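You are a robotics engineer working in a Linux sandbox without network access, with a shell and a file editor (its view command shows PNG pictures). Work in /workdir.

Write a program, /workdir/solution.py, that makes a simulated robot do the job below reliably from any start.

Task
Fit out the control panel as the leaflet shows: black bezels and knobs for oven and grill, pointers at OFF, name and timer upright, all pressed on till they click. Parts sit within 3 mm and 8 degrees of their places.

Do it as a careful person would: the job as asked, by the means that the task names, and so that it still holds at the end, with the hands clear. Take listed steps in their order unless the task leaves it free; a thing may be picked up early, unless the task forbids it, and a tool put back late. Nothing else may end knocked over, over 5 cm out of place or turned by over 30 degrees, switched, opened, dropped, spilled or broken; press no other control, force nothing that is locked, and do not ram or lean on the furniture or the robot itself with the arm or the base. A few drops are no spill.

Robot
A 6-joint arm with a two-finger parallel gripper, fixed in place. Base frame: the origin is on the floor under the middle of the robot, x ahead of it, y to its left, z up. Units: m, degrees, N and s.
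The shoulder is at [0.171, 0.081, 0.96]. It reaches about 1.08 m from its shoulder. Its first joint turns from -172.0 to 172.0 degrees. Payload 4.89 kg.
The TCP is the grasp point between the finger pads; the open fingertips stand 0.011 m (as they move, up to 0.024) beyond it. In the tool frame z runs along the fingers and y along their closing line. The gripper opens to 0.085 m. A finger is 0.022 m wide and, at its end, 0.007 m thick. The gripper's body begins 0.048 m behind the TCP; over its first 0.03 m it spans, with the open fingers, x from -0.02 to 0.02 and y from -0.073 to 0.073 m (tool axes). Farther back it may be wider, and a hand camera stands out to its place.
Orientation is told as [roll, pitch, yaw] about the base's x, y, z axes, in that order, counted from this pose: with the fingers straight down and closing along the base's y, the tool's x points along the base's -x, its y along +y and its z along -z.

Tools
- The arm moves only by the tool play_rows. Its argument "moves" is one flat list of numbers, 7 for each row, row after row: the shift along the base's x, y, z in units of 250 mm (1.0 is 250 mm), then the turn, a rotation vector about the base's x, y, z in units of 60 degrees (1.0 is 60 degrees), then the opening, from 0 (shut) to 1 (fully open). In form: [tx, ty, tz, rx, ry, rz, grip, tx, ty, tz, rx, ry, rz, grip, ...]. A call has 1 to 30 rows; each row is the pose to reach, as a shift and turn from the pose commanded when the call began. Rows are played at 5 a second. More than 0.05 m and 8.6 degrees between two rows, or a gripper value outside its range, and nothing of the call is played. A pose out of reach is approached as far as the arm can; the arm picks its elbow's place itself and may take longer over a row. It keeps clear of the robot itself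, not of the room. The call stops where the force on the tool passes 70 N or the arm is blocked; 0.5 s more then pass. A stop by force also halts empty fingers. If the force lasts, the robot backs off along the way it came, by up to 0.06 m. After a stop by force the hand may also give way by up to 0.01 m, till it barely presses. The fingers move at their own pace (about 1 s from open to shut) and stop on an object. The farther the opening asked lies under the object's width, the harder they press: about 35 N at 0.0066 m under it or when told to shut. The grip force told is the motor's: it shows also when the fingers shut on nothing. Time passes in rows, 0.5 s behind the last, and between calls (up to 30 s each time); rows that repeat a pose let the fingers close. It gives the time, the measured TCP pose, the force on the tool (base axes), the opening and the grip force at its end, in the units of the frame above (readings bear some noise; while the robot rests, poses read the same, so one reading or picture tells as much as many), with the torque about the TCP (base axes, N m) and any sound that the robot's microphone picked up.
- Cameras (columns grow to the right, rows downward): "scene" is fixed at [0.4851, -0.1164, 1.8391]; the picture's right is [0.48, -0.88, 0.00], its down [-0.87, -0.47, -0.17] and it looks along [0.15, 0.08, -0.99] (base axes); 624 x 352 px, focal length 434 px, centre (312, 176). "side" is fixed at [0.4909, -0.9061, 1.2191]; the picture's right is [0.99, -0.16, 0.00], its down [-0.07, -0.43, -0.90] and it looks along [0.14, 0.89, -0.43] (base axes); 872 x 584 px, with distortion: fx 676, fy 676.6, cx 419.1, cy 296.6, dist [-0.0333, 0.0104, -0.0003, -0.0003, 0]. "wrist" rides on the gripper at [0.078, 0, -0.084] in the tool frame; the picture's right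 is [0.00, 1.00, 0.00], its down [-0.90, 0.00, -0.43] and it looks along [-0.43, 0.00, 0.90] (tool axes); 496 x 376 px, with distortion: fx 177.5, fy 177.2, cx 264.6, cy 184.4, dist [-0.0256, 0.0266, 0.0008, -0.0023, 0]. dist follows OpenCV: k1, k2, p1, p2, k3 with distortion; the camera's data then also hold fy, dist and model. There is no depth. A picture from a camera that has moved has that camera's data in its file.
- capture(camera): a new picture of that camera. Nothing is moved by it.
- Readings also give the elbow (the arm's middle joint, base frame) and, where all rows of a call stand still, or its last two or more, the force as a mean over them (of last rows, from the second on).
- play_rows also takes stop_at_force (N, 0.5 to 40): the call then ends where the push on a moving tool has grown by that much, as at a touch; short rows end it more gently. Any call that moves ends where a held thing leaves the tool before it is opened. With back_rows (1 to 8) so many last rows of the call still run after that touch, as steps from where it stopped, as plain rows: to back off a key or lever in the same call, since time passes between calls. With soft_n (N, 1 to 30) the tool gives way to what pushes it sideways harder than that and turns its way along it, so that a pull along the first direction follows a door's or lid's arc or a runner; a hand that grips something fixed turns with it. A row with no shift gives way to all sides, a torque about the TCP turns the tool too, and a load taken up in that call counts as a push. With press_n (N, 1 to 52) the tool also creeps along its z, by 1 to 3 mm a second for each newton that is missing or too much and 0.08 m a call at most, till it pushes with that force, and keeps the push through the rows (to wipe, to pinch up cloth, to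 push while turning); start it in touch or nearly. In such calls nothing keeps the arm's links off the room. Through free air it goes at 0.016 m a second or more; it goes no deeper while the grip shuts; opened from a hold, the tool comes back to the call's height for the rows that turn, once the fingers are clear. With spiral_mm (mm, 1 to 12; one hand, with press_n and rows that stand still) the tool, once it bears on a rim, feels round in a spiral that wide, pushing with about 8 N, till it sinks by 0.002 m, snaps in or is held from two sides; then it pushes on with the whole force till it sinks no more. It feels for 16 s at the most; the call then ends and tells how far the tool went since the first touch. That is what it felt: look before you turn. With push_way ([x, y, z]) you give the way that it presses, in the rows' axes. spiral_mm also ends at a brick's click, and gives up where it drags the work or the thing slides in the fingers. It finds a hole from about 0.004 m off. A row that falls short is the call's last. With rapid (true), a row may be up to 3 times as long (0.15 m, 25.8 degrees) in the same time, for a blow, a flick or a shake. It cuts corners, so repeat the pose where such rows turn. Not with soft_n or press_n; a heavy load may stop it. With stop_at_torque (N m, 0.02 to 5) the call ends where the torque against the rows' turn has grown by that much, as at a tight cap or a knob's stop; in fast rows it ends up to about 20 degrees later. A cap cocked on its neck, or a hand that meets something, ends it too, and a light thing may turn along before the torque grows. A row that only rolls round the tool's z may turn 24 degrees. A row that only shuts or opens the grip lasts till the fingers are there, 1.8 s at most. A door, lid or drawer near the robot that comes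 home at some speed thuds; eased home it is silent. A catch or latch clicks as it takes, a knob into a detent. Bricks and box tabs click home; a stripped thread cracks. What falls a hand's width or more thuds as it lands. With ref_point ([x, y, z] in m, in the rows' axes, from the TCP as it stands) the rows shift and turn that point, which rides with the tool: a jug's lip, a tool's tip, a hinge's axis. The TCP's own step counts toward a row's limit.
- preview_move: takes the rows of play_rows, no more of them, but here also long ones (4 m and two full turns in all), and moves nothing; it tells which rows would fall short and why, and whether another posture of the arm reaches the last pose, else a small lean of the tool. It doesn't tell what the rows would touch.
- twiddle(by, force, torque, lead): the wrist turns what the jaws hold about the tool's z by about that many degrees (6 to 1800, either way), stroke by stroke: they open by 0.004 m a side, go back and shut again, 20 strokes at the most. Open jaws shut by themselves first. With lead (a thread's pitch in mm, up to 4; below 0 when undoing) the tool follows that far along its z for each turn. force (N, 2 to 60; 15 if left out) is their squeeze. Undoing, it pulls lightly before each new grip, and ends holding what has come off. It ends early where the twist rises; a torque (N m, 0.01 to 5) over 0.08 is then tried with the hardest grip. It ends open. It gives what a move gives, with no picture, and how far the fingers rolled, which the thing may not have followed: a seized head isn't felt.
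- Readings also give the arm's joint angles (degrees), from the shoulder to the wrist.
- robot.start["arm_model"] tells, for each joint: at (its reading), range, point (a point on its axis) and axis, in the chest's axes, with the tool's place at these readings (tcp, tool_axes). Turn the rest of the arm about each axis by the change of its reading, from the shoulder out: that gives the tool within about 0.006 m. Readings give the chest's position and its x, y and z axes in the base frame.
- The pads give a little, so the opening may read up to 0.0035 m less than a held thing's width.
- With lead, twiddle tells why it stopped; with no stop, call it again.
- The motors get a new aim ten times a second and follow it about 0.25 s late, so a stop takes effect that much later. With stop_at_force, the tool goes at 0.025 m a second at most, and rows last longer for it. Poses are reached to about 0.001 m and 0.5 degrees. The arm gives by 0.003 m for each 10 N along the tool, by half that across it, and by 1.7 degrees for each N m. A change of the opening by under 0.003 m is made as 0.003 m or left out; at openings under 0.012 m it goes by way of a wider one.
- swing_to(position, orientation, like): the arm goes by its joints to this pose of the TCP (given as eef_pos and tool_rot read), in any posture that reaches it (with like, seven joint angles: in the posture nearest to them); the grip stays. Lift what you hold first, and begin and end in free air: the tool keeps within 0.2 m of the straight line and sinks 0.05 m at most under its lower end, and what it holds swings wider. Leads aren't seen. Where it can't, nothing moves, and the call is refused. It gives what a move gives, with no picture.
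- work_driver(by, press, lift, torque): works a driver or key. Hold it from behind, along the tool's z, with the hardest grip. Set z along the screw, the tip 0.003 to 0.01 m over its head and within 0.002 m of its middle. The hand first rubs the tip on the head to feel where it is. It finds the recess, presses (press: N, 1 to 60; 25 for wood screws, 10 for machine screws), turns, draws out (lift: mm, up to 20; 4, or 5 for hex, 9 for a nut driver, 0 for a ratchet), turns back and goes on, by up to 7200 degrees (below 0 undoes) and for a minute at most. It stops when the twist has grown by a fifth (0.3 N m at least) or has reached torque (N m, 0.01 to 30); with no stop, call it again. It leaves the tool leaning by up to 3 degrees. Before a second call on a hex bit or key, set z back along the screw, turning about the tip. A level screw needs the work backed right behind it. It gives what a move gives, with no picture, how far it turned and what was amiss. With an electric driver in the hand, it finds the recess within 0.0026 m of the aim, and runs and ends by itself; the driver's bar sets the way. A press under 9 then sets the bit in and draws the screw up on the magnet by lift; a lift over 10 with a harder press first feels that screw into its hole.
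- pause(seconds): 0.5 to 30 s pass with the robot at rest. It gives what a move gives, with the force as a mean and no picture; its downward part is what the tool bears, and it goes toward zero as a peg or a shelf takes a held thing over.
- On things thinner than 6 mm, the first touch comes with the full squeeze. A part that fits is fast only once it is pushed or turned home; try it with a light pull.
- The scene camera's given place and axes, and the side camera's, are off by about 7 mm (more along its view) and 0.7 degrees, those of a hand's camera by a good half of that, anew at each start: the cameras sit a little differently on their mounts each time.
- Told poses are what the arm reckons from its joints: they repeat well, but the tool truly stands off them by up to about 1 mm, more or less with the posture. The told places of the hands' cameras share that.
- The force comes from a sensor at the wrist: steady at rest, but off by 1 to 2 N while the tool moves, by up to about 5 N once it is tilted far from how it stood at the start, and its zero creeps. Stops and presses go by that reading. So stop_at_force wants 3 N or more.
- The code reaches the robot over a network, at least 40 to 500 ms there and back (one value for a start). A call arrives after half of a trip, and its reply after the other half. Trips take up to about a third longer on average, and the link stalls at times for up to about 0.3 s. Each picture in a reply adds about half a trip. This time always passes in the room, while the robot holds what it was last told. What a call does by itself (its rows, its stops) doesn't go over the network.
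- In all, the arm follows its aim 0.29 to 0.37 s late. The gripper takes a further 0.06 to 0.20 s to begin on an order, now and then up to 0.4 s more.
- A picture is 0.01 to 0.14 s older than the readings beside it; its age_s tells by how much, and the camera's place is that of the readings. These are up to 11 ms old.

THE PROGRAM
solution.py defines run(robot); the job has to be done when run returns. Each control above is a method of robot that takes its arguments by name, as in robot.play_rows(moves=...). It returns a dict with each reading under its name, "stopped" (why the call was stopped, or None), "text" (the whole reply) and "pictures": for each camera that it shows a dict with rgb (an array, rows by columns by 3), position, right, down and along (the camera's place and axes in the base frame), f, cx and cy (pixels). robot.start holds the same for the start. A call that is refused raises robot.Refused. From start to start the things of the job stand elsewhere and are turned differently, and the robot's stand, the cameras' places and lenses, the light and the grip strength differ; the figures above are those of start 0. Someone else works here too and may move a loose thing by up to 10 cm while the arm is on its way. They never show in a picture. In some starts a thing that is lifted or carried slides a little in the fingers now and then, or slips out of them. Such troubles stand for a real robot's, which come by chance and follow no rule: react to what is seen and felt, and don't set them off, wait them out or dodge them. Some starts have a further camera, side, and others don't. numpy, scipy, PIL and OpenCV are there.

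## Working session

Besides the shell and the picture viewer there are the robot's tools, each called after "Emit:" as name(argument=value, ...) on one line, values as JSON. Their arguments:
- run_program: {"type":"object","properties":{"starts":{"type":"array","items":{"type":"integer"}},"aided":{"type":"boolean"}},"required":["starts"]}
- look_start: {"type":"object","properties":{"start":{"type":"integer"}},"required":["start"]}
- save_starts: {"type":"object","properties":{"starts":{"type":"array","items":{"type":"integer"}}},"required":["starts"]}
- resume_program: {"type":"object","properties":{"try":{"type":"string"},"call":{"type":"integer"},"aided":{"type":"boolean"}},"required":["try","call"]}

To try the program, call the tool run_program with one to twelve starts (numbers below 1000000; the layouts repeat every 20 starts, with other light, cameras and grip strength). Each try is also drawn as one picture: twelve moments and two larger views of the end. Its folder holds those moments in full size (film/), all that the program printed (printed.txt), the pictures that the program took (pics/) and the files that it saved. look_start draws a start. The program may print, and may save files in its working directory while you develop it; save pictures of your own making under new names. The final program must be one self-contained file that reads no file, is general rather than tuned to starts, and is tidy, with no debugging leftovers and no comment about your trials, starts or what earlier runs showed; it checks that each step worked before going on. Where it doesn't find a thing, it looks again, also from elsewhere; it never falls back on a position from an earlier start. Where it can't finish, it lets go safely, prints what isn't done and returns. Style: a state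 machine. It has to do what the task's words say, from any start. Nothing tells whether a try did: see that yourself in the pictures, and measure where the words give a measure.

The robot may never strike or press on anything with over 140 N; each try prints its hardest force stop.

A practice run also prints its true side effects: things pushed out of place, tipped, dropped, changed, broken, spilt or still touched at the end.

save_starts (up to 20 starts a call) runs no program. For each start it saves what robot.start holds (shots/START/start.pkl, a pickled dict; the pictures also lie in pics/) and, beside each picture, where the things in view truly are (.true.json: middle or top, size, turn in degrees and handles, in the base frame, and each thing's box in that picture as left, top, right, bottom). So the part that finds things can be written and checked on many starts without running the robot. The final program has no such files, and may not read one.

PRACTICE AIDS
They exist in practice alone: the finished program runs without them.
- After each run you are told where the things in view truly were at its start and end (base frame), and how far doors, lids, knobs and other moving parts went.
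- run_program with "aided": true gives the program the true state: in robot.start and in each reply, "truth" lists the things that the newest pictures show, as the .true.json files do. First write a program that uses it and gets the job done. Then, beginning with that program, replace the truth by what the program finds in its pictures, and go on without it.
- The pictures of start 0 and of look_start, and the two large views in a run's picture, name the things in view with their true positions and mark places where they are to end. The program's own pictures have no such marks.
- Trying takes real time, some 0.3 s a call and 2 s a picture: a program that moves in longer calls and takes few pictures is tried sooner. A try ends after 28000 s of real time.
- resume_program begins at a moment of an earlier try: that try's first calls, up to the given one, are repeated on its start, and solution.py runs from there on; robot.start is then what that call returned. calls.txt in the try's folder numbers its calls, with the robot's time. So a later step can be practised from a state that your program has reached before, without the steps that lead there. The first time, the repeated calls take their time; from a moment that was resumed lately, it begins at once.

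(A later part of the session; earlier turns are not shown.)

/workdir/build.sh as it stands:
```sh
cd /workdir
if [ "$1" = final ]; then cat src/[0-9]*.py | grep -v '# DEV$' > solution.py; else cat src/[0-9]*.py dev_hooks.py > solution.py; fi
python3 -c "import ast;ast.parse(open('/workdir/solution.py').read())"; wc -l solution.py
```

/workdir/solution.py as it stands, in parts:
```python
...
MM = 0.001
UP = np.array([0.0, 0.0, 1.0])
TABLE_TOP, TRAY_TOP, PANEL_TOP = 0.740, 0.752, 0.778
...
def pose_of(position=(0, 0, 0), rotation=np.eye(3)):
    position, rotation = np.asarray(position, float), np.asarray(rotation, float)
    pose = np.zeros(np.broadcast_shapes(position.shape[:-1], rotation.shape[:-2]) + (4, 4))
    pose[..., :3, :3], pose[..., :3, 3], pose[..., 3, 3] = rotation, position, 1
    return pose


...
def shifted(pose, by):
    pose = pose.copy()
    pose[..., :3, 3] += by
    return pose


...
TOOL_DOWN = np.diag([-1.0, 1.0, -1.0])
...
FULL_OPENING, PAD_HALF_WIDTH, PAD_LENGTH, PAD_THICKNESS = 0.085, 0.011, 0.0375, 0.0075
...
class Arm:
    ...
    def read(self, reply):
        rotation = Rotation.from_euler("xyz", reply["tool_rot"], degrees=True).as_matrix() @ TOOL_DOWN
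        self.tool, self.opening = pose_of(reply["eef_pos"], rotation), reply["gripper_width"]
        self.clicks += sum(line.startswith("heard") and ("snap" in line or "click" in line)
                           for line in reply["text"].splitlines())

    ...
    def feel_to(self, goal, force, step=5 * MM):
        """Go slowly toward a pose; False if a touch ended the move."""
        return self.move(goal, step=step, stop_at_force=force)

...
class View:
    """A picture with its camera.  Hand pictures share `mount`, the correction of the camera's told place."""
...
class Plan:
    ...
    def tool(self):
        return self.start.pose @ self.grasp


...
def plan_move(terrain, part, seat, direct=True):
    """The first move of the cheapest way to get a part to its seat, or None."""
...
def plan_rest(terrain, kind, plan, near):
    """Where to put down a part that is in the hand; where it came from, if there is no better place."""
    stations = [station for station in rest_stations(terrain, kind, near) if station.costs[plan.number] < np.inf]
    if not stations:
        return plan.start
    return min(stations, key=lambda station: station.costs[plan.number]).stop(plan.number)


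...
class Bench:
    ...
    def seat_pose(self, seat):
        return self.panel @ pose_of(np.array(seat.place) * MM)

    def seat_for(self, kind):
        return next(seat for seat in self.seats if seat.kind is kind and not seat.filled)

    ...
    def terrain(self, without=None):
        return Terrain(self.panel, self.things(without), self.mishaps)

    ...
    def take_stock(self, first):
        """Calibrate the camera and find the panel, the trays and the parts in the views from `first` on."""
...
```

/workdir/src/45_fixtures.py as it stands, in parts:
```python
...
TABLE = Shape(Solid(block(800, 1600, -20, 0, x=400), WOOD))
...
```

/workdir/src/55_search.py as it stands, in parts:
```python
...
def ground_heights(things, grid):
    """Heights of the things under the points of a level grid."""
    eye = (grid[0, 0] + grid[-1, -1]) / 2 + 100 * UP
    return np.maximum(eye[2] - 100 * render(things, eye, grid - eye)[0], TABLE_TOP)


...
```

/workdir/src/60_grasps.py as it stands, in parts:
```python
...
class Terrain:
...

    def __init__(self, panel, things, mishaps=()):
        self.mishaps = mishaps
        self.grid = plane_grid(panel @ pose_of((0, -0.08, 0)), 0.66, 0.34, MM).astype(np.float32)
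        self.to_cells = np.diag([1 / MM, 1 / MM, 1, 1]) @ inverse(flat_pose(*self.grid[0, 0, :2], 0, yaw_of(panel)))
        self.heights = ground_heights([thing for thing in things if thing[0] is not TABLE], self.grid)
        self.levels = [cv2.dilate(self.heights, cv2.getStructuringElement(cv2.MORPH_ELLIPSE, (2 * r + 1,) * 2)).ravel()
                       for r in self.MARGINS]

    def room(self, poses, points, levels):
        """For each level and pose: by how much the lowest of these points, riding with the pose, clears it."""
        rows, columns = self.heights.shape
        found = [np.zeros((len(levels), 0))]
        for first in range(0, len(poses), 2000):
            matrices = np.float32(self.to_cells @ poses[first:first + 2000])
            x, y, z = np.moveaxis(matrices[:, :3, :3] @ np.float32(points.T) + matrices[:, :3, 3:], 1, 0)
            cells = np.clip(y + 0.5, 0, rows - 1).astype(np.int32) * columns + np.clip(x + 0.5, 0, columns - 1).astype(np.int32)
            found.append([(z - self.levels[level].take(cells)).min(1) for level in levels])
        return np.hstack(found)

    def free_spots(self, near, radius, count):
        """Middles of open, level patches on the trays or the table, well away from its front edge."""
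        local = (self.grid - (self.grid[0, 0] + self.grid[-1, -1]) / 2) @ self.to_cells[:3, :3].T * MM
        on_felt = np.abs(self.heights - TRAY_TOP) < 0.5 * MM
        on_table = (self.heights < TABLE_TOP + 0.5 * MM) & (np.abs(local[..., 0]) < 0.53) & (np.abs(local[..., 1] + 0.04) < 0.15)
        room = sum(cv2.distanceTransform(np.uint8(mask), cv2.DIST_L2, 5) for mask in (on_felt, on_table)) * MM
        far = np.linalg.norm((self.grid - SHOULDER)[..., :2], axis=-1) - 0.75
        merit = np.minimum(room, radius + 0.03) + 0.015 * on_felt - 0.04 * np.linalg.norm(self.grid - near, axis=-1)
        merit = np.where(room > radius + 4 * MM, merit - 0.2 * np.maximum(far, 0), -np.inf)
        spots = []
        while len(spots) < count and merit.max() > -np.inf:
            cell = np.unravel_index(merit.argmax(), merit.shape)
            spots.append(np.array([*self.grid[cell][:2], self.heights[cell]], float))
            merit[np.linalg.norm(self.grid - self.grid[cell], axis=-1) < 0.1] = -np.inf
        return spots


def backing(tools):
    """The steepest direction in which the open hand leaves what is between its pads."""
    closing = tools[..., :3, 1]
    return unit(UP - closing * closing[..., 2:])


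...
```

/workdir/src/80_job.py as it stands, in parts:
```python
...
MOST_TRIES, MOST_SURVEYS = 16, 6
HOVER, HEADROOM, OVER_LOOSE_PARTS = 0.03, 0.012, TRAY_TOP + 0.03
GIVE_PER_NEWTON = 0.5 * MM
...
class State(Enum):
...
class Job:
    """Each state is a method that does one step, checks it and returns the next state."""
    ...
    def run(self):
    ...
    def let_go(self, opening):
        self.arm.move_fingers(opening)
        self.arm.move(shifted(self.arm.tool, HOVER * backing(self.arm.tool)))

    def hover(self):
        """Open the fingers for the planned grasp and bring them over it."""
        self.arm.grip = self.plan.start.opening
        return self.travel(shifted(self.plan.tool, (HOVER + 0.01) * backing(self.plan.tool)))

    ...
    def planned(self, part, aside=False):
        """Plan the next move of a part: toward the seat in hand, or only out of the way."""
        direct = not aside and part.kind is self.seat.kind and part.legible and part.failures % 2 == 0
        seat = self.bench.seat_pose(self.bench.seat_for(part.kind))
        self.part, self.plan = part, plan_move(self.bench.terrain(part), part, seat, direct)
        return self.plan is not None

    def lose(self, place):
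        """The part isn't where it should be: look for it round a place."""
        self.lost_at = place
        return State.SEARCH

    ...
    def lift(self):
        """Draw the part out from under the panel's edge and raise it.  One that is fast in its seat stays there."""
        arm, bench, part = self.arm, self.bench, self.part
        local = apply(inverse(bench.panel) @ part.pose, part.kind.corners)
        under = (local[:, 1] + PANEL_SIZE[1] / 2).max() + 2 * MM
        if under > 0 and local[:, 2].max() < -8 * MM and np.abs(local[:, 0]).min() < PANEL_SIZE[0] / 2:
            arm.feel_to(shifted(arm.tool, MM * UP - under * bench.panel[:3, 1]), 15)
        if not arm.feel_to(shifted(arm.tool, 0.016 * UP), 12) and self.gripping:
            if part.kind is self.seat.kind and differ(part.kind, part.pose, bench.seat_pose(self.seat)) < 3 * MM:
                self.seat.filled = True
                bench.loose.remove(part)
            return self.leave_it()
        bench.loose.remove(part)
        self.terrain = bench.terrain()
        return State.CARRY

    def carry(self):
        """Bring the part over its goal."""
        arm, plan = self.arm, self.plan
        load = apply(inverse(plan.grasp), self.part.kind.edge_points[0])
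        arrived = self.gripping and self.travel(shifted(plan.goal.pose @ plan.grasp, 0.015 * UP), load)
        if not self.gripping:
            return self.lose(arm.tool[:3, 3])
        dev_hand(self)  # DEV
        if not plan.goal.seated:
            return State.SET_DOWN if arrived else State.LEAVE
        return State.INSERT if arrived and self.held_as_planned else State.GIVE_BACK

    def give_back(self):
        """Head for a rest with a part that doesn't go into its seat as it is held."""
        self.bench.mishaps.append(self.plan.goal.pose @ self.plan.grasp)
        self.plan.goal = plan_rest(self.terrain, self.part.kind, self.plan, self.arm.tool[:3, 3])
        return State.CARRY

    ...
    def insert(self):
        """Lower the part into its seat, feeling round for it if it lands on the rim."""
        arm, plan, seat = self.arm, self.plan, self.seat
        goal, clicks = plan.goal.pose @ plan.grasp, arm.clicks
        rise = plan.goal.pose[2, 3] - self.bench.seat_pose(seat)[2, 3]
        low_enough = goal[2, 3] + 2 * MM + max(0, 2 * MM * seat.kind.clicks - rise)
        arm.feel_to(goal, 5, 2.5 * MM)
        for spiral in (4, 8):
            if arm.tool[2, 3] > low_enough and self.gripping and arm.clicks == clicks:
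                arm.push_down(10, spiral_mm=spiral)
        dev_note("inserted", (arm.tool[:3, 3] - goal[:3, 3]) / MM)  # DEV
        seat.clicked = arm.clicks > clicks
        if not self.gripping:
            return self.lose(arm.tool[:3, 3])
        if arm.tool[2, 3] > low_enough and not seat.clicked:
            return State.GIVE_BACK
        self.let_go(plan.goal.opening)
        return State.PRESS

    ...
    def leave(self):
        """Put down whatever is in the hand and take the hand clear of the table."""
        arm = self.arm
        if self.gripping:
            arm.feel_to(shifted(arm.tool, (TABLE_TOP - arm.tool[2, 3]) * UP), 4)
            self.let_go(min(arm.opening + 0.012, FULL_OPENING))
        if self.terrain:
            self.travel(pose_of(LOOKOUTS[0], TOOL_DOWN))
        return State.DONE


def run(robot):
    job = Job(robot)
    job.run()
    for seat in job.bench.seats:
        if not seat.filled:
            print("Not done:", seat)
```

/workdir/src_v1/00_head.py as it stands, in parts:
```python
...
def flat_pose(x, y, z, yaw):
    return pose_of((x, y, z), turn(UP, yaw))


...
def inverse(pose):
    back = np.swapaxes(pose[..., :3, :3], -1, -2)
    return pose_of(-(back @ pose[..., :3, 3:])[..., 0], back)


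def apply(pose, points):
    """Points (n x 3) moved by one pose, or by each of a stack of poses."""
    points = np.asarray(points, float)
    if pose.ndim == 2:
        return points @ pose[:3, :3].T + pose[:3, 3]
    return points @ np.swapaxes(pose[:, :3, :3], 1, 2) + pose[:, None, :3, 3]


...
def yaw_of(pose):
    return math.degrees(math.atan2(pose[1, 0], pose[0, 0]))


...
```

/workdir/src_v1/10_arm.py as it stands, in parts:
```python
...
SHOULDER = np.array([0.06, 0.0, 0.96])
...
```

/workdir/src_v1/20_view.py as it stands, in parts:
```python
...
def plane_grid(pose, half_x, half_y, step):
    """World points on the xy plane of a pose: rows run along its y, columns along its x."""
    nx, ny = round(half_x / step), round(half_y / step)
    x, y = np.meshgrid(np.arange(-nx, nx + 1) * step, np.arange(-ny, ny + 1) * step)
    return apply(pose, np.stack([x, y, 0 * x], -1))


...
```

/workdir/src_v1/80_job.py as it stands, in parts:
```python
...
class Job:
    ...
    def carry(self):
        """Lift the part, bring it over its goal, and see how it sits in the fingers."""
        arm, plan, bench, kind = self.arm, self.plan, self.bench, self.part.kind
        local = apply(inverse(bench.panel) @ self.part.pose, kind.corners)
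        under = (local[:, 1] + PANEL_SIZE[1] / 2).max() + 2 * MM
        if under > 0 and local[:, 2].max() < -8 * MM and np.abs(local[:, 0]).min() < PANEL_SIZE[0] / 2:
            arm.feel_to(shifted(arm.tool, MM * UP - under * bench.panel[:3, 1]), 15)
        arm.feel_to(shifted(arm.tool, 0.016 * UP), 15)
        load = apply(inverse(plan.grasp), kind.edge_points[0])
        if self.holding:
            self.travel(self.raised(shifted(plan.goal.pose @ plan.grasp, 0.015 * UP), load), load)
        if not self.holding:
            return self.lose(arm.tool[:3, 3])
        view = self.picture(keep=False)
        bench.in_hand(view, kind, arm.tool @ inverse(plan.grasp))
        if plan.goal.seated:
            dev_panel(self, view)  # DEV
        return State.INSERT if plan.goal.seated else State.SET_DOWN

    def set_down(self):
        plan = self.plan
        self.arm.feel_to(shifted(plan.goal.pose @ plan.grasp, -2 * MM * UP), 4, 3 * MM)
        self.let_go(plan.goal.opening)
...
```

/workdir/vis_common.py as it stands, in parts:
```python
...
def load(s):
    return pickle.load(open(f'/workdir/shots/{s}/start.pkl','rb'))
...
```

```bash
cd /workdir; python3 - <<'EOF'
def sub(f,a,b):
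    s=open(f).read(); assert s.count(a)==1,(f,a,s.count(a)); open(f,'w').write(s.replace(a,b))
j='src/80_job.py'
sub(j,'''        direct = not aside and part.kind is self.seat.kind and part.legible and part.failures % 2 == 0
        seat = self.bench.seat_pose(self.bench.seat_for(part.kind))
        self.part, self.plan = part, plan_move(self.bench.terrain(part), part, seat, direct)
''','''        seat = self.seat if part.kind is self.seat.kind else self.bench.seat_for(part.kind)
        direct = not aside and seat is self.seat and part.legible and part.failures % 2 == 0
        self.part, self.plan = part, plan_move(self.bench.terrain(part), part, self.bench.seat_pose(seat), direct)
''')
sub(j,"shifted(arm.tool, 0.016 * UP), 12)","shifted(arm.tool, LIFT_CLEAR * UP), 12)")
sub(j,"HOVER, HEADROOM, OVER_LOOSE_PARTS = 0.03, 0.012, TRAY_TOP + 0.03","HOVER, LIFT_CLEAR, HEADROOM, OVER_LOOSE_PARTS = 0.03, 0.024, 0.012, TRAY_TOP + 0.03")
sub(j,'''        if not plan.goal.seated:
            return State.SET_DOWN if arrived else State.LEAVE
        return State.INSERT if arrived and self.held_as_planned else State.GIVE_BACK
''','''        if plan.goal.seated:
            return State.INSERT if arrived and self.held_as_planned else State.GIVE_BACK
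        if arrived:
            return State.SET_DOWN
        self.put_down_here()
        return self.lose(arm.tool[:3, 3])
''')
sub(j,'''        self.plan.goal = plan_rest(''','''        self.arm.feel_to(shifted(self.arm.tool, LIFT_CLEAR * UP), 25)
        self.plan.goal = plan_rest(''')
sub(j,'''        arm = self.arm
        if self.gripping:
            arm.feel_to(shifted(arm.tool, (TABLE_TOP - arm.tool[2, 3]) * UP), 4)
            self.let_go(min(arm.opening + 0.012, FULL_OPENING))
''','''        if self.gripping:
            self.put_down_here()
''')
sub(j,'''    def hover(self):''','''    def put_down_here(self):
        self.arm.feel_to(shifted(self.arm.tool, (TABLE_TOP - self.arm.tool[2, 3]) * UP), 4)
        self.let_go(min(self.arm.opening + 0.012, FULL_OPENING))

    def hover(self):''')
EOF
bash build.sh
cat > mock.py <<'EOF'
# smoke test: runs the job's states on a robot that obeys and replays pictures of run 009
import os,sys,pickle,json,glob,numpy as np
os.makedirs('/tmp/mock',exist_ok=True); os.chdir('/tmp/mock'); open('log.txt','w')
exec(compile(open('/workdir/solution.py').read(),'/workdir/solution.py','exec'))
o=pickle.load(open('/workdir/runs/009_start44/bench.pkl','rb'))
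class R:
    class Refused(Exception): pass
    def __init__(s):
        s.t=pose_of((0.4,-0.2,1.02),TOOL_DOWN); s.w=0.085; s.n=0; s.start=s.rep(); s.job=None
    def rep(s,stop=None,text=''):
        return dict(eef_pos=s.t[:3,3].copy(),tool_rot=Rotation.from_matrix(s.t[:3,:3]@TOOL_DOWN.T).as_euler('xyz',degrees=True),gripper_width=s.w,text=text,stopped=stop,time_s=s.n,force=[0,0,0])
    def play_rows(s,moves,**k):
        m=np.reshape(moves,(-1,7)); s.n+=1; assert len(m)<=30
        d=np.diff(np.vstack([np.zeros(7),m]),axis=0); assert np.linalg.norm(d[:,:3],axis=1).max()*0.25<=0.05
        m=m[-1]; s.t=pose_of(s.t[:3,3]+m[:3]*.25,Rotation.from_rotvec(m[3:6]*60,degrees=True).as_matrix()@s.t[:3,:3]); s.w=m[6]*.085
        j=s.job
        if s.w==0 and j.state is not State.PRESS: s.w=j.plan.pinch.width*MM
        if j.state is State.PRESS and 'stop_at_force' in k: s.t=shifted(s.t,0.004*UP); return s.rep('touch')
        return s.rep(text='heard: snap' if 'press_n' in k and 'spiral_mm' not in k else '')
r=R(); job=Job(r); r.job=job; b=job.bench; b.panel=o['panel']; b.mount[:]=o['mount']
V=[]
for w in o['views']:
    v=View.__new__(View); v.__dict__.update(w); v.cover=None; v.mount=b.mount; v.truth=None; V.append(v)
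V=V[:30]+V[-6:]; del o
b.views=V[:30]; b.take_stock(0); print(len(b.loose),resource.getrusage(0).ru_maxrss//1024)
def picture(keep=True):
    if keep: b.views.append(V[30+len(b.views)%6] if job.state is State.INSPECT else V[0])
    return V[0]
job.picture=picture
dev_hand=lambda job:None
b.review=lambda *a:None
b.examine=lambda p:p
dev_part=lambda *a:None
job.state=State.CHOOSE; job.run(); print([str(s) for s in b.seats if not s.filled],resource.getrusage(0).ru_maxrss//1024)
EOF
export OMP_NUM_THREADS=1 OPENBLAS_NUM_THREADS=1; time python3 mock.py; grep -v '^    call' /tmp/mock/log.txt | grep -E 'GRASP|inspected' | cut -c1-150
```

```text
1874 solution.py
20 216
344s cpu105 LEAVE 
[] 375
3s cpu50 GRASP button at 105 mm along the panel pinch0 cost1.1 lean0>0 open34 rise0.0
18s cpu52 GRASP timer at 105 mm along the panel pinch0 cost1.0 lean0>0 open42 rise0.0
33s cpu58 GRASP red lamp at 260 mm along the panel pinch0 cost6.7 lean0>0 open28 REST
44s cpu61 GRASP red lamp at 260 mm along the panel pinch0 cost4.2 lean52>38 open28 rise5.5
59s cpu65 GRASP orange lamp at 190 mm along the panel pinch0 cost1.1 lean0>0 open28 rise0.0
74s cpu67 GRASP name plate at -120 mm along the panel pinch1 cost1.1 lean0>0 open85 rise0.0
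    inspected button at 105 mm along the panel 0.31 0.55 0.39 0.00
    inspected timer at 105 mm along the panel 0.06 0.62 0.40 0.11
    inspected red lamp at 260 mm along the panel 0.19 0.44 0.44 0.00
    inspected name plate at -120 mm along the panel 0.73 0.74 0.15 0.23
100s cpu70 GRASP black bezel at 260 mm along the panel pinch0 cost1.4 lean0>0 open66 rise0.0
115s cpu73 GRASP black bezel at 190 mm along the panel pinch0 cost1.4 lean0>0 open66 rise0.0
130s cpu75 GRASP brass bezel at 20 mm along the panel pinch0 cost1.4 lean0>0 open66 rise0.0
145s cpu78 GRASP brass bezel at -50 mm along the panel pinch0 cost1.4 lean0>0 open66 rise0.0
160s cpu81 GRASP brass bezel at -120 mm along the panel pinch0 cost1.4 lean0>0 open66 rise0.0
175s cpu83 GRASP brass bezel at -190 mm along the panel pinch0 cost1.7 lean18>7 open66 rise0.0
190s cpu86 GRASP brass bezel at -260 mm along the panel pinch0 cost1.5 lean24>0 open66 rise2.0
205s cpu88 GRASP timer frame at 105 mm along the panel pinch0 cost0.8 lean0>0 open55 rise0.0
    inspected black bezel at 260 mm along the panel 0.64 0.47 0.41 0.00
    inspected black bezel at 190 mm along the panel 0.66 0.44 0.05 0.00
    inspected brass bezel at 20 mm along the panel 0.72 0.55 0.17 0.00
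    inspected brass bezel at -50 mm along the panel 0.80 0.49 0.87 0.00
    inspected brass bezel at -120 mm along the panel 0.69 0.59 0.60 0.00
    inspected brass bezel at -190 mm along the panel 0.68 0.59 0.19 0.00
    inspected timer frame at 105 mm along the panel 0.27 0.68 0.22 0.30
231s cpu91 GRASP black knob at 260 mm along the panel pinch0 cost0.9 lean0>0 open25 rise0.0
246s cpu93 GRASP black knob at 190 mm along the panel pinch0 cost0.9 lean0>0 open25 rise0.0
261s cpu96 GRASP brass knob at 20 mm along the panel pinch0 cost0.9 lean0>0 open25 rise0.0
276s cpu98 GRASP brass knob at -50 mm along the panel pinch0 cost0.9 lean0>0 open25 rise0.0
291s cpu100 GRASP brass knob at -120 mm along the panel pinch0 cost0.9 lean0>0 open25 rise0.0
306s cpu102 GRASP brass knob at -190 mm along the panel pinch0 cost0.9 lean0>0 open25 rise0.0
321s cpu104 GRASP brass knob at -260 mm along the panel pinch0 cost0.9 lean0>0 open25 rise0.0
    inspected black knob at 260 mm along the panel 0.09 0.49 0.36 1.1
    inspected black knob at 190 mm along the panel 0.08 0.43 0.61 1.1
    inspected brass knob at 20 mm along the panel 0.06 0.49 0.61 0.53
    inspected brass knob at -50 mm along the panel 0.03 0.56 0.50 1.5
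    inspected brass knob at -120 mm along the panel 0.06 0.47 0.65 0.43
    inspected brass knob at -190 mm along the panel -0.01 0.55 0.65 0.17
real	1m46.640s
user	1m43.252s
sys	0m2.039s
```

```bash
cd /workdir; python3 - <<'EOF'
g='src/60_grasps.py'
s=open(g).read()
i=s.index('    def __init__(self, panel, things, mishaps'); j=s.index('    def room(')
s=s[:i]+'''    def __init__(self, panel, things, mishaps=()):
        grid = np.float32(plane_grid(panel @ pose_of((0, -0.08, 0)), 0.66, 0.34, MM))
        heights = ground_heights([thing for thing in things if thing[0] is not TABLE], grid)
        self.panel, self.mishaps, self.size = panel, mishaps, heights.shape
        self.to_cells = np.diag([1 / MM, 1 / MM, 1, 1]) @ inverse(flat_pose(*grid[0, 0, :2], 0, yaw_of(panel)))
        self.levels = [cv2.dilate(heights, cv2.getStructuringElement(cv2.MORPH_ELLIPSE, (2 * r + 1,) * 2)).ravel()
                       for r in self.MARGINS]
        self.surface = np.dstack([grid[::3, ::3, :2], heights[::3, ::3]]).astype(float)

'''+s[j:]
s=s.replace("rows, columns = self.heights.shape","rows, columns = self.size")
i=s.index('        local = (self.grid'); j=s.index('\n\ndef backing')
s=s[:i]+'''        x, y, _ = np.moveaxis(apply(inverse(self.panel), self.surface), -1, 0)
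        on_felt = np.abs(self.surface[..., 2] - TRAY_TOP) < 0.5 * MM
        on_table = (self.surface[..., 2] < TABLE_TOP + 0.5 * MM) & (np.abs(x) < 0.53) & (np.abs(y + 0.12) < 0.15)
        room = sum(cv2.distanceTransform(np.uint8(mask), cv2.DIST_L2, 5) for mask in (on_felt, on_table)) * 3 * MM
        far = np.linalg.norm((self.surface - SHOULDER)[..., :2], axis=-1) - 0.75
        merit = np.minimum(room, radius + 0.03) + 0.015 * on_felt - 0.04 * np.linalg.norm(self.surface - near, axis=-1)
        merit = np.where(room > radius + 6 * MM, merit - 0.2 * np.maximum(far, 0), -np.inf)
        spots = []
        while len(spots) < count and merit.max() > -np.inf:
            spots.append(self.surface[np.unravel_index(merit.argmax(), merit.shape)])
            merit[np.linalg.norm(self.surface - spots[-1], axis=-1) < 0.1] = -np.inf
        return spots
'''+s[j:]
open(g,'w').write(s)
EOF
bash build.sh; export OMP_NUM_THREADS=1 OPENBLAS_NUM_THREADS=1; (python3 t17.py 12 9 > v/p1.txt 2>&1 & python3 mock.py; wait); cat v/p1.txt
```

```text
1874 solution.py
20 216
344s cpu107 LEAVE 
[] 358
12 30 orange lamp: [p0 c6.5 t90 l0>0 o12] [p0 c4.2 t90 l52>38 o12 r5] | name plate: [p1 c11.6 t180 l0>0 o5] [p1 c9.4 t180 l45>45 o5] [p1 c4.1 t90 l38>53 o5 r4]
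9 30 button: [p0 c12.5 t180 l15>15 o12] [p0 c7.8 t180 l52>37 o12] [p0 c3.7 t90 l45>45 o12 r5] | orange lamp: [p5 c11.9 t90 l15>15 o12] [p0 c4.2 t90 l52>38 o12 r5]
```

Emit:
run_program(starts=[40,42,49,52,58,45], aided=true)

```text
start 40: the program ran to its end; ended at 1370 s after 609 calls; force stops 0; side effects: none; picture: runs/010_start40/film.png
truly, at the start (base frame, m): blue control panel middle [0.789, -0.049, 0.77], turned -89.0 degrees; brass bezel middle [0.537, 0.37, 0.754], turned 6.0 degrees; brass bezel middle [0.525, 0.244, 0.756], turned 147.0 degrees; brass bezel middle [0.585, 0.067, 0.756], turned 33.0 degrees; brass bezel middle [0.546, -0.013, 0.756], turned -90.0 degrees; brass bezel middle [0.669, 0.355, 0.753], turned 22.0 degrees; black bezel middle [0.51, 0.157, 0.756], turned 122.0 degrees; black bezel middle [0.624, 0.239, 0.756], turned -90.0 degrees; timer module middle [0.694, -0.289, 0.755], turned 86.0 degrees; brass pointer knob middle [0.567, -0.105, 0.766], turned 36.0 degrees; brass pointer knob middle [0.547, -0.296, 0.766], turned -125.0 degrees; brass pointer knob middle [0.547, -0.378, 0.766], turned -30.0 degrees; brass pointer knob middle [0.641, -0.135, 0.766], turned 35.0 degrees; brass pointer knob middle [0.649, -0.197, 0.766], turned -91.0 degrees; black pointer knob middle [0.547, -0.21, 0.766], turned -55.0 degrees; black pointer knob middle [0.534, -0.438, 0.766], turned -176.0 degrees
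truly, at the end (base frame, m): blue control panel middle [0.789, -0.049, 0.77], turned -89.0 degrees; brass bezel middle [0.763, 0.14, 0.782], turned -96.0 degrees; brass bezel middle [0.76, 0.21, 0.782], turned 168.0 degrees; brass bezel middle [0.767, -0.069, 0.782], turned -9.0 degrees; brass bezel middle [0.766, 0.0, 0.782], turned -109.0 degrees; brass bezel middle [0.764, 0.071, 0.782], turned -38.0 degrees; black bezel middle [0.772, -0.239, 0.782], turned 65.0 degrees; black bezel middle [0.773, -0.309, 0.782], turned -136.0 degrees; timer module middle [0.817, -0.153, 0.777], turned -89.0 degrees; brass pointer knob middle [0.765, 0.071, 0.801], turned -88.0 degrees; brass pointer knob middle [0.769, -0.069, 0.801], turned -89.0 degrees; brass pointer knob middle [0.767, 0.001, 0.801], turned -88.0 degrees; brass pointer knob middle [0.762, 0.211, 0.801], turned -88.0 degrees; brass pointer knob middle [0.764, 0.141, 0.801], turned -88.0 degrees; black pointer knob middle [0.775, -0.309, 0.801], turned -89.0 degrees; black pointer knob middle [0.773, -0.239, 0.801], turned -89.0 degrees
2s cpu1 SURVEY 
657s cpu162 GIVE_BACK brass bezel at 20
1252s cpu243 GIVE_BACK brass knob at -190
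1367s cpu255 LEAVE 
undone [] tries [2, 2, 2, 1, 1, 1, 1, 2, 2, 1, 1, 2, 1, 1, 1, 1, 1, 1, 2, 2] rss 491

start 42: the program ran to its end; ended at 893 s after 510 calls; force stops 0; side effects: none; picture: runs/010_start42/film.png
truly, at the start (base frame, m): blue control panel middle [0.892, 0.049, 0.77], turned -92.0 degrees; brass bezel middle [0.602, 0.411, 0.755], turned 93.0 degrees; brass bezel middle [0.646, 0.339, 0.756], turned -90.0 degrees; brass bezel middle [0.671, 0.171, 0.756], turned 99.0 degrees; brass bezel middle [0.646, 0.087, 0.756], turned -90.0 degrees; brass bezel middle [0.728, 0.453, 0.756], turned -154.0 degrees; black bezel middle [0.659, 0.254, 0.756], turned -157.0 degrees; black bezel middle [0.724, 0.339, 0.756], turned -90.0 degrees; timer module middle [0.588, -0.397, 0.757], turned 121.0 degrees; brass pointer knob middle [0.665, -0.023, 0.766], turned 103.0 degrees; brass pointer knob middle [0.659, -0.178, 0.766], turned -168.0 degrees; brass pointer knob middle [0.622, -0.312, 0.766], turned 60.0 degrees; brass pointer knob middle [0.725, -0.027, 0.766], turned -100.0 degrees; brass pointer knob middle [0.724, -0.1, 0.766], turned -160.0 degrees; black pointer knob middle [0.647, -0.11, 0.766], turned -55.0 degrees; black pointer knob middle [0.688, -0.414, 0.762], turned 149.0 degrees
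truly, at the end (base frame, m): blue control panel middle [0.892, 0.049, 0.77], turned -92.0 degrees; brass bezel middle [0.88, 0.31, 0.782], turned 137.0 degrees; brass bezel middle [0.872, 0.1, 0.782], turned -153.0 degrees; brass bezel middle [0.875, 0.17, 0.782], turned 145.0 degrees; brass bezel middle [0.87, 0.03, 0.782], turned -83.0 degrees; brass bezel middle [0.877, 0.24, 0.782], turned -131.0 degrees; black bezel middle [0.863, -0.14, 0.782], turned 143.0 degrees; black bezel middle [0.861, -0.209, 0.782], turned -129.0 degrees; timer module middle [0.914, -0.057, 0.777], turned -92.0 degrees; brass pointer knob middle [0.881, 0.31, 0.801], turned -92.0 degrees; brass pointer knob middle [0.871, 0.03, 0.801], turned -92.0 degrees; brass pointer knob middle [0.879, 0.24, 0.801], turned -93.0 degrees; brass pointer knob middle [0.876, 0.17, 0.801], turned -92.0 degrees; brass pointer knob middle [0.873, 0.1, 0.801], turned -92.0 degrees; black pointer knob middle [0.862, -0.21, 0.801], turned -92.0 degrees; black pointer knob middle [0.864, -0.14, 0.801], turned -92.0 degrees
1s cpu1 SURVEY 
890s cpu171 LEAVE 
undone [] tries [1, 1, 1, 2, 1, 1, 1, 1, 1, 1, 1, 2, 1, 1, 1, 1, 1, 1, 1, 2] rss 395

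start 49: the program ran to its end; ended at 1885 s after 863 calls; force stops 0; side effects: none; picture: runs/010_start49/film.png
truly, at the start (base frame, m): blue control panel middle [0.814, -0.103, 0.77], turned -91.0 degrees; brass bezel middle [0.554, 0.293, 0.756], turned 125.0 degrees; brass bezel middle [0.593, 0.196, 0.756], turned -89.0 degrees; brass bezel middle [0.596, 0.028, 0.756], turned -89.0 degrees; brass bezel middle [0.63, -0.053, 0.756], turned -47.0 degrees; brass bezel middle [0.704, 0.294, 0.756], turned 130.0 degrees; black bezel middle [0.594, 0.112, 0.756], turned -89.0 degrees; black bezel middle [0.691, 0.193, 0.756], turned -93.0 degrees; timer module middle [0.674, -0.333, 0.763], turned -90.0 degrees; brass pointer knob middle [0.597, -0.177, 0.766], turned -70.0 degrees; brass pointer knob middle [0.599, -0.355, 0.766], turned -63.0 degrees; brass pointer knob middle [0.575, -0.423, 0.766], turned 102.0 degrees; brass pointer knob middle [0.675, -0.177, 0.766], turned -100.0 degrees; brass pointer knob middle [0.699, -0.255, 0.766], turned 93.0 degrees; black pointer knob middle [0.597, -0.26, 0.766], turned -55.0 degrees; black pointer knob middle [0.597, -0.513, 0.766], turned -110.0 degrees
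truly, at the end (base frame, m): blue control panel middle [0.814, -0.103, 0.77], turned -91.0 degrees; brass bezel middle [0.793, 0.016, 0.782], turned 59.0 degrees; brass bezel middle [0.792, -0.123, 0.782], turned -109.0 degrees; brass bezel middle [0.793, -0.053, 0.782], turned -122.0 degrees; brass bezel middle [0.794, 0.087, 0.782], turned -75.0 degrees; brass bezel middle [0.794, 0.157, 0.782], turned 124.0 degrees; black bezel middle [0.79, -0.363, 0.782], turned -114.0 degrees; black bezel middle [0.791, -0.293, 0.782], turned -145.0 degrees; timer module middle [0.839, -0.209, 0.777], turned -91.0 degrees; brass pointer knob middle [0.795, 0.087, 0.801], turned -90.0 degrees; brass pointer knob middle [0.793, -0.123, 0.801], turned -90.0 degrees; brass pointer knob middle [0.796, 0.157, 0.801], turned -90.0 degrees; brass pointer knob middle [0.794, -0.053, 0.801], turned -91.0 degrees; brass pointer knob middle [0.795, 0.017, 0.801], turned -90.0 degrees; black pointer knob middle [0.791, -0.363, 0.801], turned -90.0 degrees; black pointer knob middle [0.792, -0.293, 0.801], turned -90.0 degrees
3s cpu1 SURVEY 
80s cpu55 SEARCH button at 105
126s cpu67 SEARCH button at 105
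152s cpu80 SEARCH button at 105
178s cpu94 SEARCH button at 105
207s cpu106 SEARCH button at 105
234s cpu119 SEARCH button at 105
260s cpu133 SEARCH button at 105
288s cpu146 SEARCH button at 105
315s cpu162 SEARCH button at 105
344s cpu175 SEARCH button at 105
371s cpu188 SEARCH button at 105
396s cpu201 SEARCH button at 105
425s cpu215 SEARCH button at 105
452s cpu227 SEARCH button at 105
479s cpu241 SEARCH button at 105
507s cpu255 SEARCH button at 105
624s cpu282 SEARCH orange lamp at 190
645s cpu296 SEARCH orange lamp at 190
673s cpu312 SEARCH orange lamp at 190
703s cpu326 SEARCH orange lamp at 190
731s cpu341 SEARCH orange lamp at 190
761s cpu357 SEARCH orange lamp at 190
792s cpu372 SEARCH orange lamp at 190
822s cpu387 SEARCH orange lamp at 190
851s cpu403 SEARCH orange lamp at 190
879s cpu418 SEARCH orange lamp at 190
909s cpu433 SEARCH orange lamp at 190
939s cpu448 SEARCH orange lamp at 190
967s cpu465 SEARCH orange lamp at 190
999s cpu481 SEARCH orange lamp at 190
1029s cpu496 SEARCH orange lamp at 190
1057s cpu512 SEARCH orange lamp at 190
1882s cpu636 LEAVE 
undone ['button at 105 mm along the panel', 'orange lamp at 190 mm along the panel'] tries [16, 1, 1, 16, 1, 1, 1, 1, 1, 1, 1, 3, 1, 1, 1, 1, 1, 1, 1, 2] rss 543

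start 52: the program ran to its end; ended at 1608 s after 776 calls; force stops 0; side effects: none; picture: runs/010_start52/film.png
truly, at the start (base frame, m): blue control panel middle [0.926, -0.066, 0.77], turned -91.0 degrees; brass bezel middle [0.682, 0.326, 0.756], turned -85.0 degrees; brass bezel middle [0.689, 0.243, 0.756], turned -85.0 degrees; brass bezel middle [0.702, 0.075, 0.756], turned -85.0 degrees; brass bezel middle [0.708, -0.009, 0.756], turned -85.0 degrees; brass bezel middle [0.783, 0.311, 0.756], turned -48.0 degrees; black bezel middle [0.664, 0.165, 0.756], turned -89.0 degrees; black bezel middle [0.79, 0.223, 0.756], turned -179.0 degrees; timer module middle [0.788, -0.284, 0.763], turned 140.0 degrees; brass pointer knob middle [0.719, -0.108, 0.766], turned -162.0 degrees; brass pointer knob middle [0.697, -0.295, 0.766], turned -125.0 degrees; brass pointer knob middle [0.661, -0.397, 0.766], turned 75.0 degrees; brass pointer knob middle [0.794, -0.095, 0.766], turned -126.0 degrees; brass pointer knob middle [0.774, -0.2, 0.766], turned -160.0 degrees; black pointer knob middle [0.697, -0.21, 0.766], turned -55.0 degrees; black pointer knob middle [0.693, -0.513, 0.762], turned 137.0 degrees
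truly, at the end (base frame, m): blue control panel middle [0.926, -0.066, 0.77], turned -91.0 degrees; brass bezel middle [0.904, -0.085, 0.782], turned -125.0 degrees; brass bezel middle [0.906, -0.015, 0.782], turned -142.0 degrees; brass bezel middle [0.907, 0.125, 0.782], turned -36.0 degrees; brass bezel middle [0.906, 0.054, 0.782], turned -115.0 degrees; brass bezel middle [0.909, 0.194, 0.782], turned -12.0 degrees; black bezel middle [0.9, -0.325, 0.782], turned -127.0 degrees; black bezel middle [0.901, -0.256, 0.782], turned 118.0 degrees; timer module middle [0.95, -0.171, 0.777], turned -91.0 degrees; brass pointer knob middle [0.908, 0.054, 0.801], turned -91.0 degrees; brass pointer knob middle [0.907, -0.016, 0.801], turned -91.0 degrees; brass pointer knob middle [0.909, 0.124, 0.801], turned -92.0 degrees; brass pointer knob middle [0.91, 0.194, 0.801], turned -91.0 degrees; brass pointer knob middle [0.905, -0.086, 0.801], turned -91.0 degrees; black pointer knob middle [0.901, -0.326, 0.801], turned -91.0 degrees; black pointer knob middle [0.902, -0.255, 0.801], turned -89.0 degrees
1s cpu1 SURVEY 
221s cpu58 SEARCH timer at 105
235s cpu63 SURVEY timer at 105
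320s cpu87 SURVEY timer at 105
421s cpu113 SURVEY timer at 105
728s cpu175 SEARCH name plate at -120
842s cpu207 SEARCH name plate at -120
1457s cpu292 SEARCH brass knob at -190
1605s cpu308 LEAVE 
undone ['timer at 105 mm along the panel', 'timer frame at 105 mm along the panel'] tries [1, 16, 1, 2, 6, 1, 1, 1, 1, 1, 1, 1, 0, 1, 1, 1, 1, 1, 2, 2] rss 484

start 58: the program ran to its end; ended at 1297 s after 655 calls; force stops 0; side effects: none; picture: runs/010_start58/film.png
truly, at the start (base frame, m): blue control panel middle [0.896, -0.059, 0.77], turned -91.0 degrees; brass bezel middle [0.646, 0.323, 0.756], turned -90.0 degrees; brass bezel middle [0.646, 0.239, 0.756], turned -90.0 degrees; brass bezel middle [0.669, 0.082, 0.756], turned -96.0 degrees; brass bezel middle [0.646, -0.013, 0.756], turned -90.0 degrees; brass bezel middle [0.724, 0.323, 0.756], turned -90.0 degrees; black bezel middle [0.646, 0.155, 0.756], turned -90.0 degrees; black bezel middle [0.731, 0.245, 0.756], turned 50.0 degrees; timer module middle [0.792, -0.264, 0.755], turned -92.0 degrees; brass pointer knob middle [0.647, -0.127, 0.766], turned -70.0 degrees; brass pointer knob middle [0.647, -0.296, 0.766], turned -125.0 degrees; brass pointer knob middle [0.619, -0.385, 0.766], turned 55.0 degrees; brass pointer knob middle [0.76, -0.094, 0.766], turned -45.0 degrees; brass pointer knob middle [0.732, -0.192, 0.766], turned 135.0 degrees; black pointer knob middle [0.647, -0.21, 0.766], turned -55.0 degrees; black pointer knob middle [0.598, -0.463, 0.763], turned -43.0 degrees
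truly, at the end (base frame, m): blue control panel middle [0.896, -0.059, 0.77], turned -91.0 degrees; brass bezel middle [0.874, -0.079, 0.782], turned -121.0 degrees; brass bezel middle [0.876, 0.061, 0.782], turned -61.0 degrees; brass bezel middle [0.877, 0.13, 0.782], turned 29.0 degrees; brass bezel middle [0.875, -0.009, 0.782], turned -121.0 degrees; brass bezel middle [0.879, 0.201, 0.782], turned -64.0 degrees; black bezel middle [0.871, -0.249, 0.782], turned -133.0 degrees; black bezel middle [0.869, -0.319, 0.782], turned 14.0 degrees; timer module middle [0.919, -0.165, 0.777], turned -91.0 degrees; brass pointer knob middle [0.877, 0.061, 0.801], turned -92.0 degrees; brass pointer knob middle [0.88, 0.201, 0.801], turned -91.0 degrees; brass pointer knob middle [0.878, 0.131, 0.801], turned -91.0 degrees; brass pointer knob middle [0.876, -0.009, 0.801], turned -91.0 degrees; brass pointer knob middle [0.875, -0.079, 0.801], turned -91.0 degrees; black pointer knob middle [0.871, -0.319, 0.801], turned -91.0 degrees; black pointer knob middle [0.872, -0.249, 0.801], turned -91.0 degrees
2s cpu1 SURVEY 
633s cpu193 GIVE_BACK brass bezel at -120
635s cpu193 SEARCH brass bezel at -120
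992s cpu248 GIVE_BACK brass knob at -50
1024s cpu255 SEARCH brass knob at -50
1097s cpu271 SEARCH brass knob at -120
1224s cpu289 GIVE_BACK brass knob at -260
1294s cpu296 LEAVE 
undone [] tries [1, 4, 1, 1, 1, 1, 1, 1, 1, 2, 1, 2, 1, 1, 1, 1, 3, 2, 1, 3] rss 494

start 45: the program ran to its end; ended at 976 s after 537 calls; force stops 0; side effects: none; picture: runs/010_start45/film.png
truly, at the start (base frame, m): blue control panel middle [0.94, -0.172, 0.77], turned -92.0 degrees; brass bezel middle [0.655, 0.219, 0.756], turned 23.0 degrees; brass bezel middle [0.656, 0.124, 0.756], turned 70.0 degrees; brass bezel middle [0.691, -0.034, 0.756], turned -89.0 degrees; brass bezel middle [0.693, -0.117, 0.756], turned -89.0 degrees; brass bezel middle [0.75, 0.237, 0.756], turned 43.0 degrees; black bezel middle [0.689, 0.05, 0.756], turned -89.0 degrees; black bezel middle [0.765, 0.136, 0.756], turned -89.0 degrees; timer module middle [0.774, -0.383, 0.763], turned -90.0 degrees; brass pointer knob middle [0.692, -0.212, 0.766], turned 92.0 degrees; brass pointer knob middle [0.697, -0.395, 0.766], turned -125.0 degrees; brass pointer knob middle [0.685, -0.529, 0.766], turned 139.0 degrees; brass pointer knob middle [0.775, -0.227, 0.766], turned -100.0 degrees; brass pointer knob middle [0.775, -0.3, 0.766], turned -160.0 degrees; black pointer knob middle [0.697, -0.31, 0.766], turned -55.0 degrees; black pointer knob middle [0.684, -0.614, 0.762], turned 2.0 degrees
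truly, at the end (base frame, m): blue control panel middle [0.94, -0.172, 0.77], turned -92.0 degrees; brass bezel middle [0.922, -0.051, 0.782], turned -39.0 degrees; brass bezel middle [0.924, 0.018, 0.782], turned 20.0 degrees; brass bezel middle [0.919, -0.121, 0.782], turned -125.0 degrees; brass bezel middle [0.916, -0.191, 0.782], turned -88.0 degrees; brass bezel middle [0.927, 0.089, 0.782], turned -10.0 degrees; black bezel middle [0.91, -0.361, 0.782], turned -52.0 degrees; black bezel middle [0.908, -0.432, 0.782], turned -120.0 degrees; timer module middle [0.961, -0.278, 0.777], turned -92.0 degrees; brass pointer knob middle [0.926, 0.018, 0.801], turned -92.0 degrees; brass pointer knob middle [0.923, -0.052, 0.801], turned -92.0 degrees; brass pointer knob middle [0.918, -0.192, 0.801], turned -92.0 degrees; brass pointer knob middle [0.928, 0.088, 0.801], turned -92.0 degrees; brass pointer knob middle [0.921, -0.122, 0.801], turned -92.0 degrees; black pointer knob middle [0.909, -0.432, 0.801], turned -92.0 degrees; black pointer knob middle [0.912, -0.362, 0.801], turned -92.0 degrees
2s cpu1 SURVEY 
973s cpu190 LEAVE 
undone [] tries [1, 1, 2, 1, 2, 1, 1, 1, 1, 1, 1, 1, 1, 1, 2, 1, 1, 1, 1, 2] rss 412
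```

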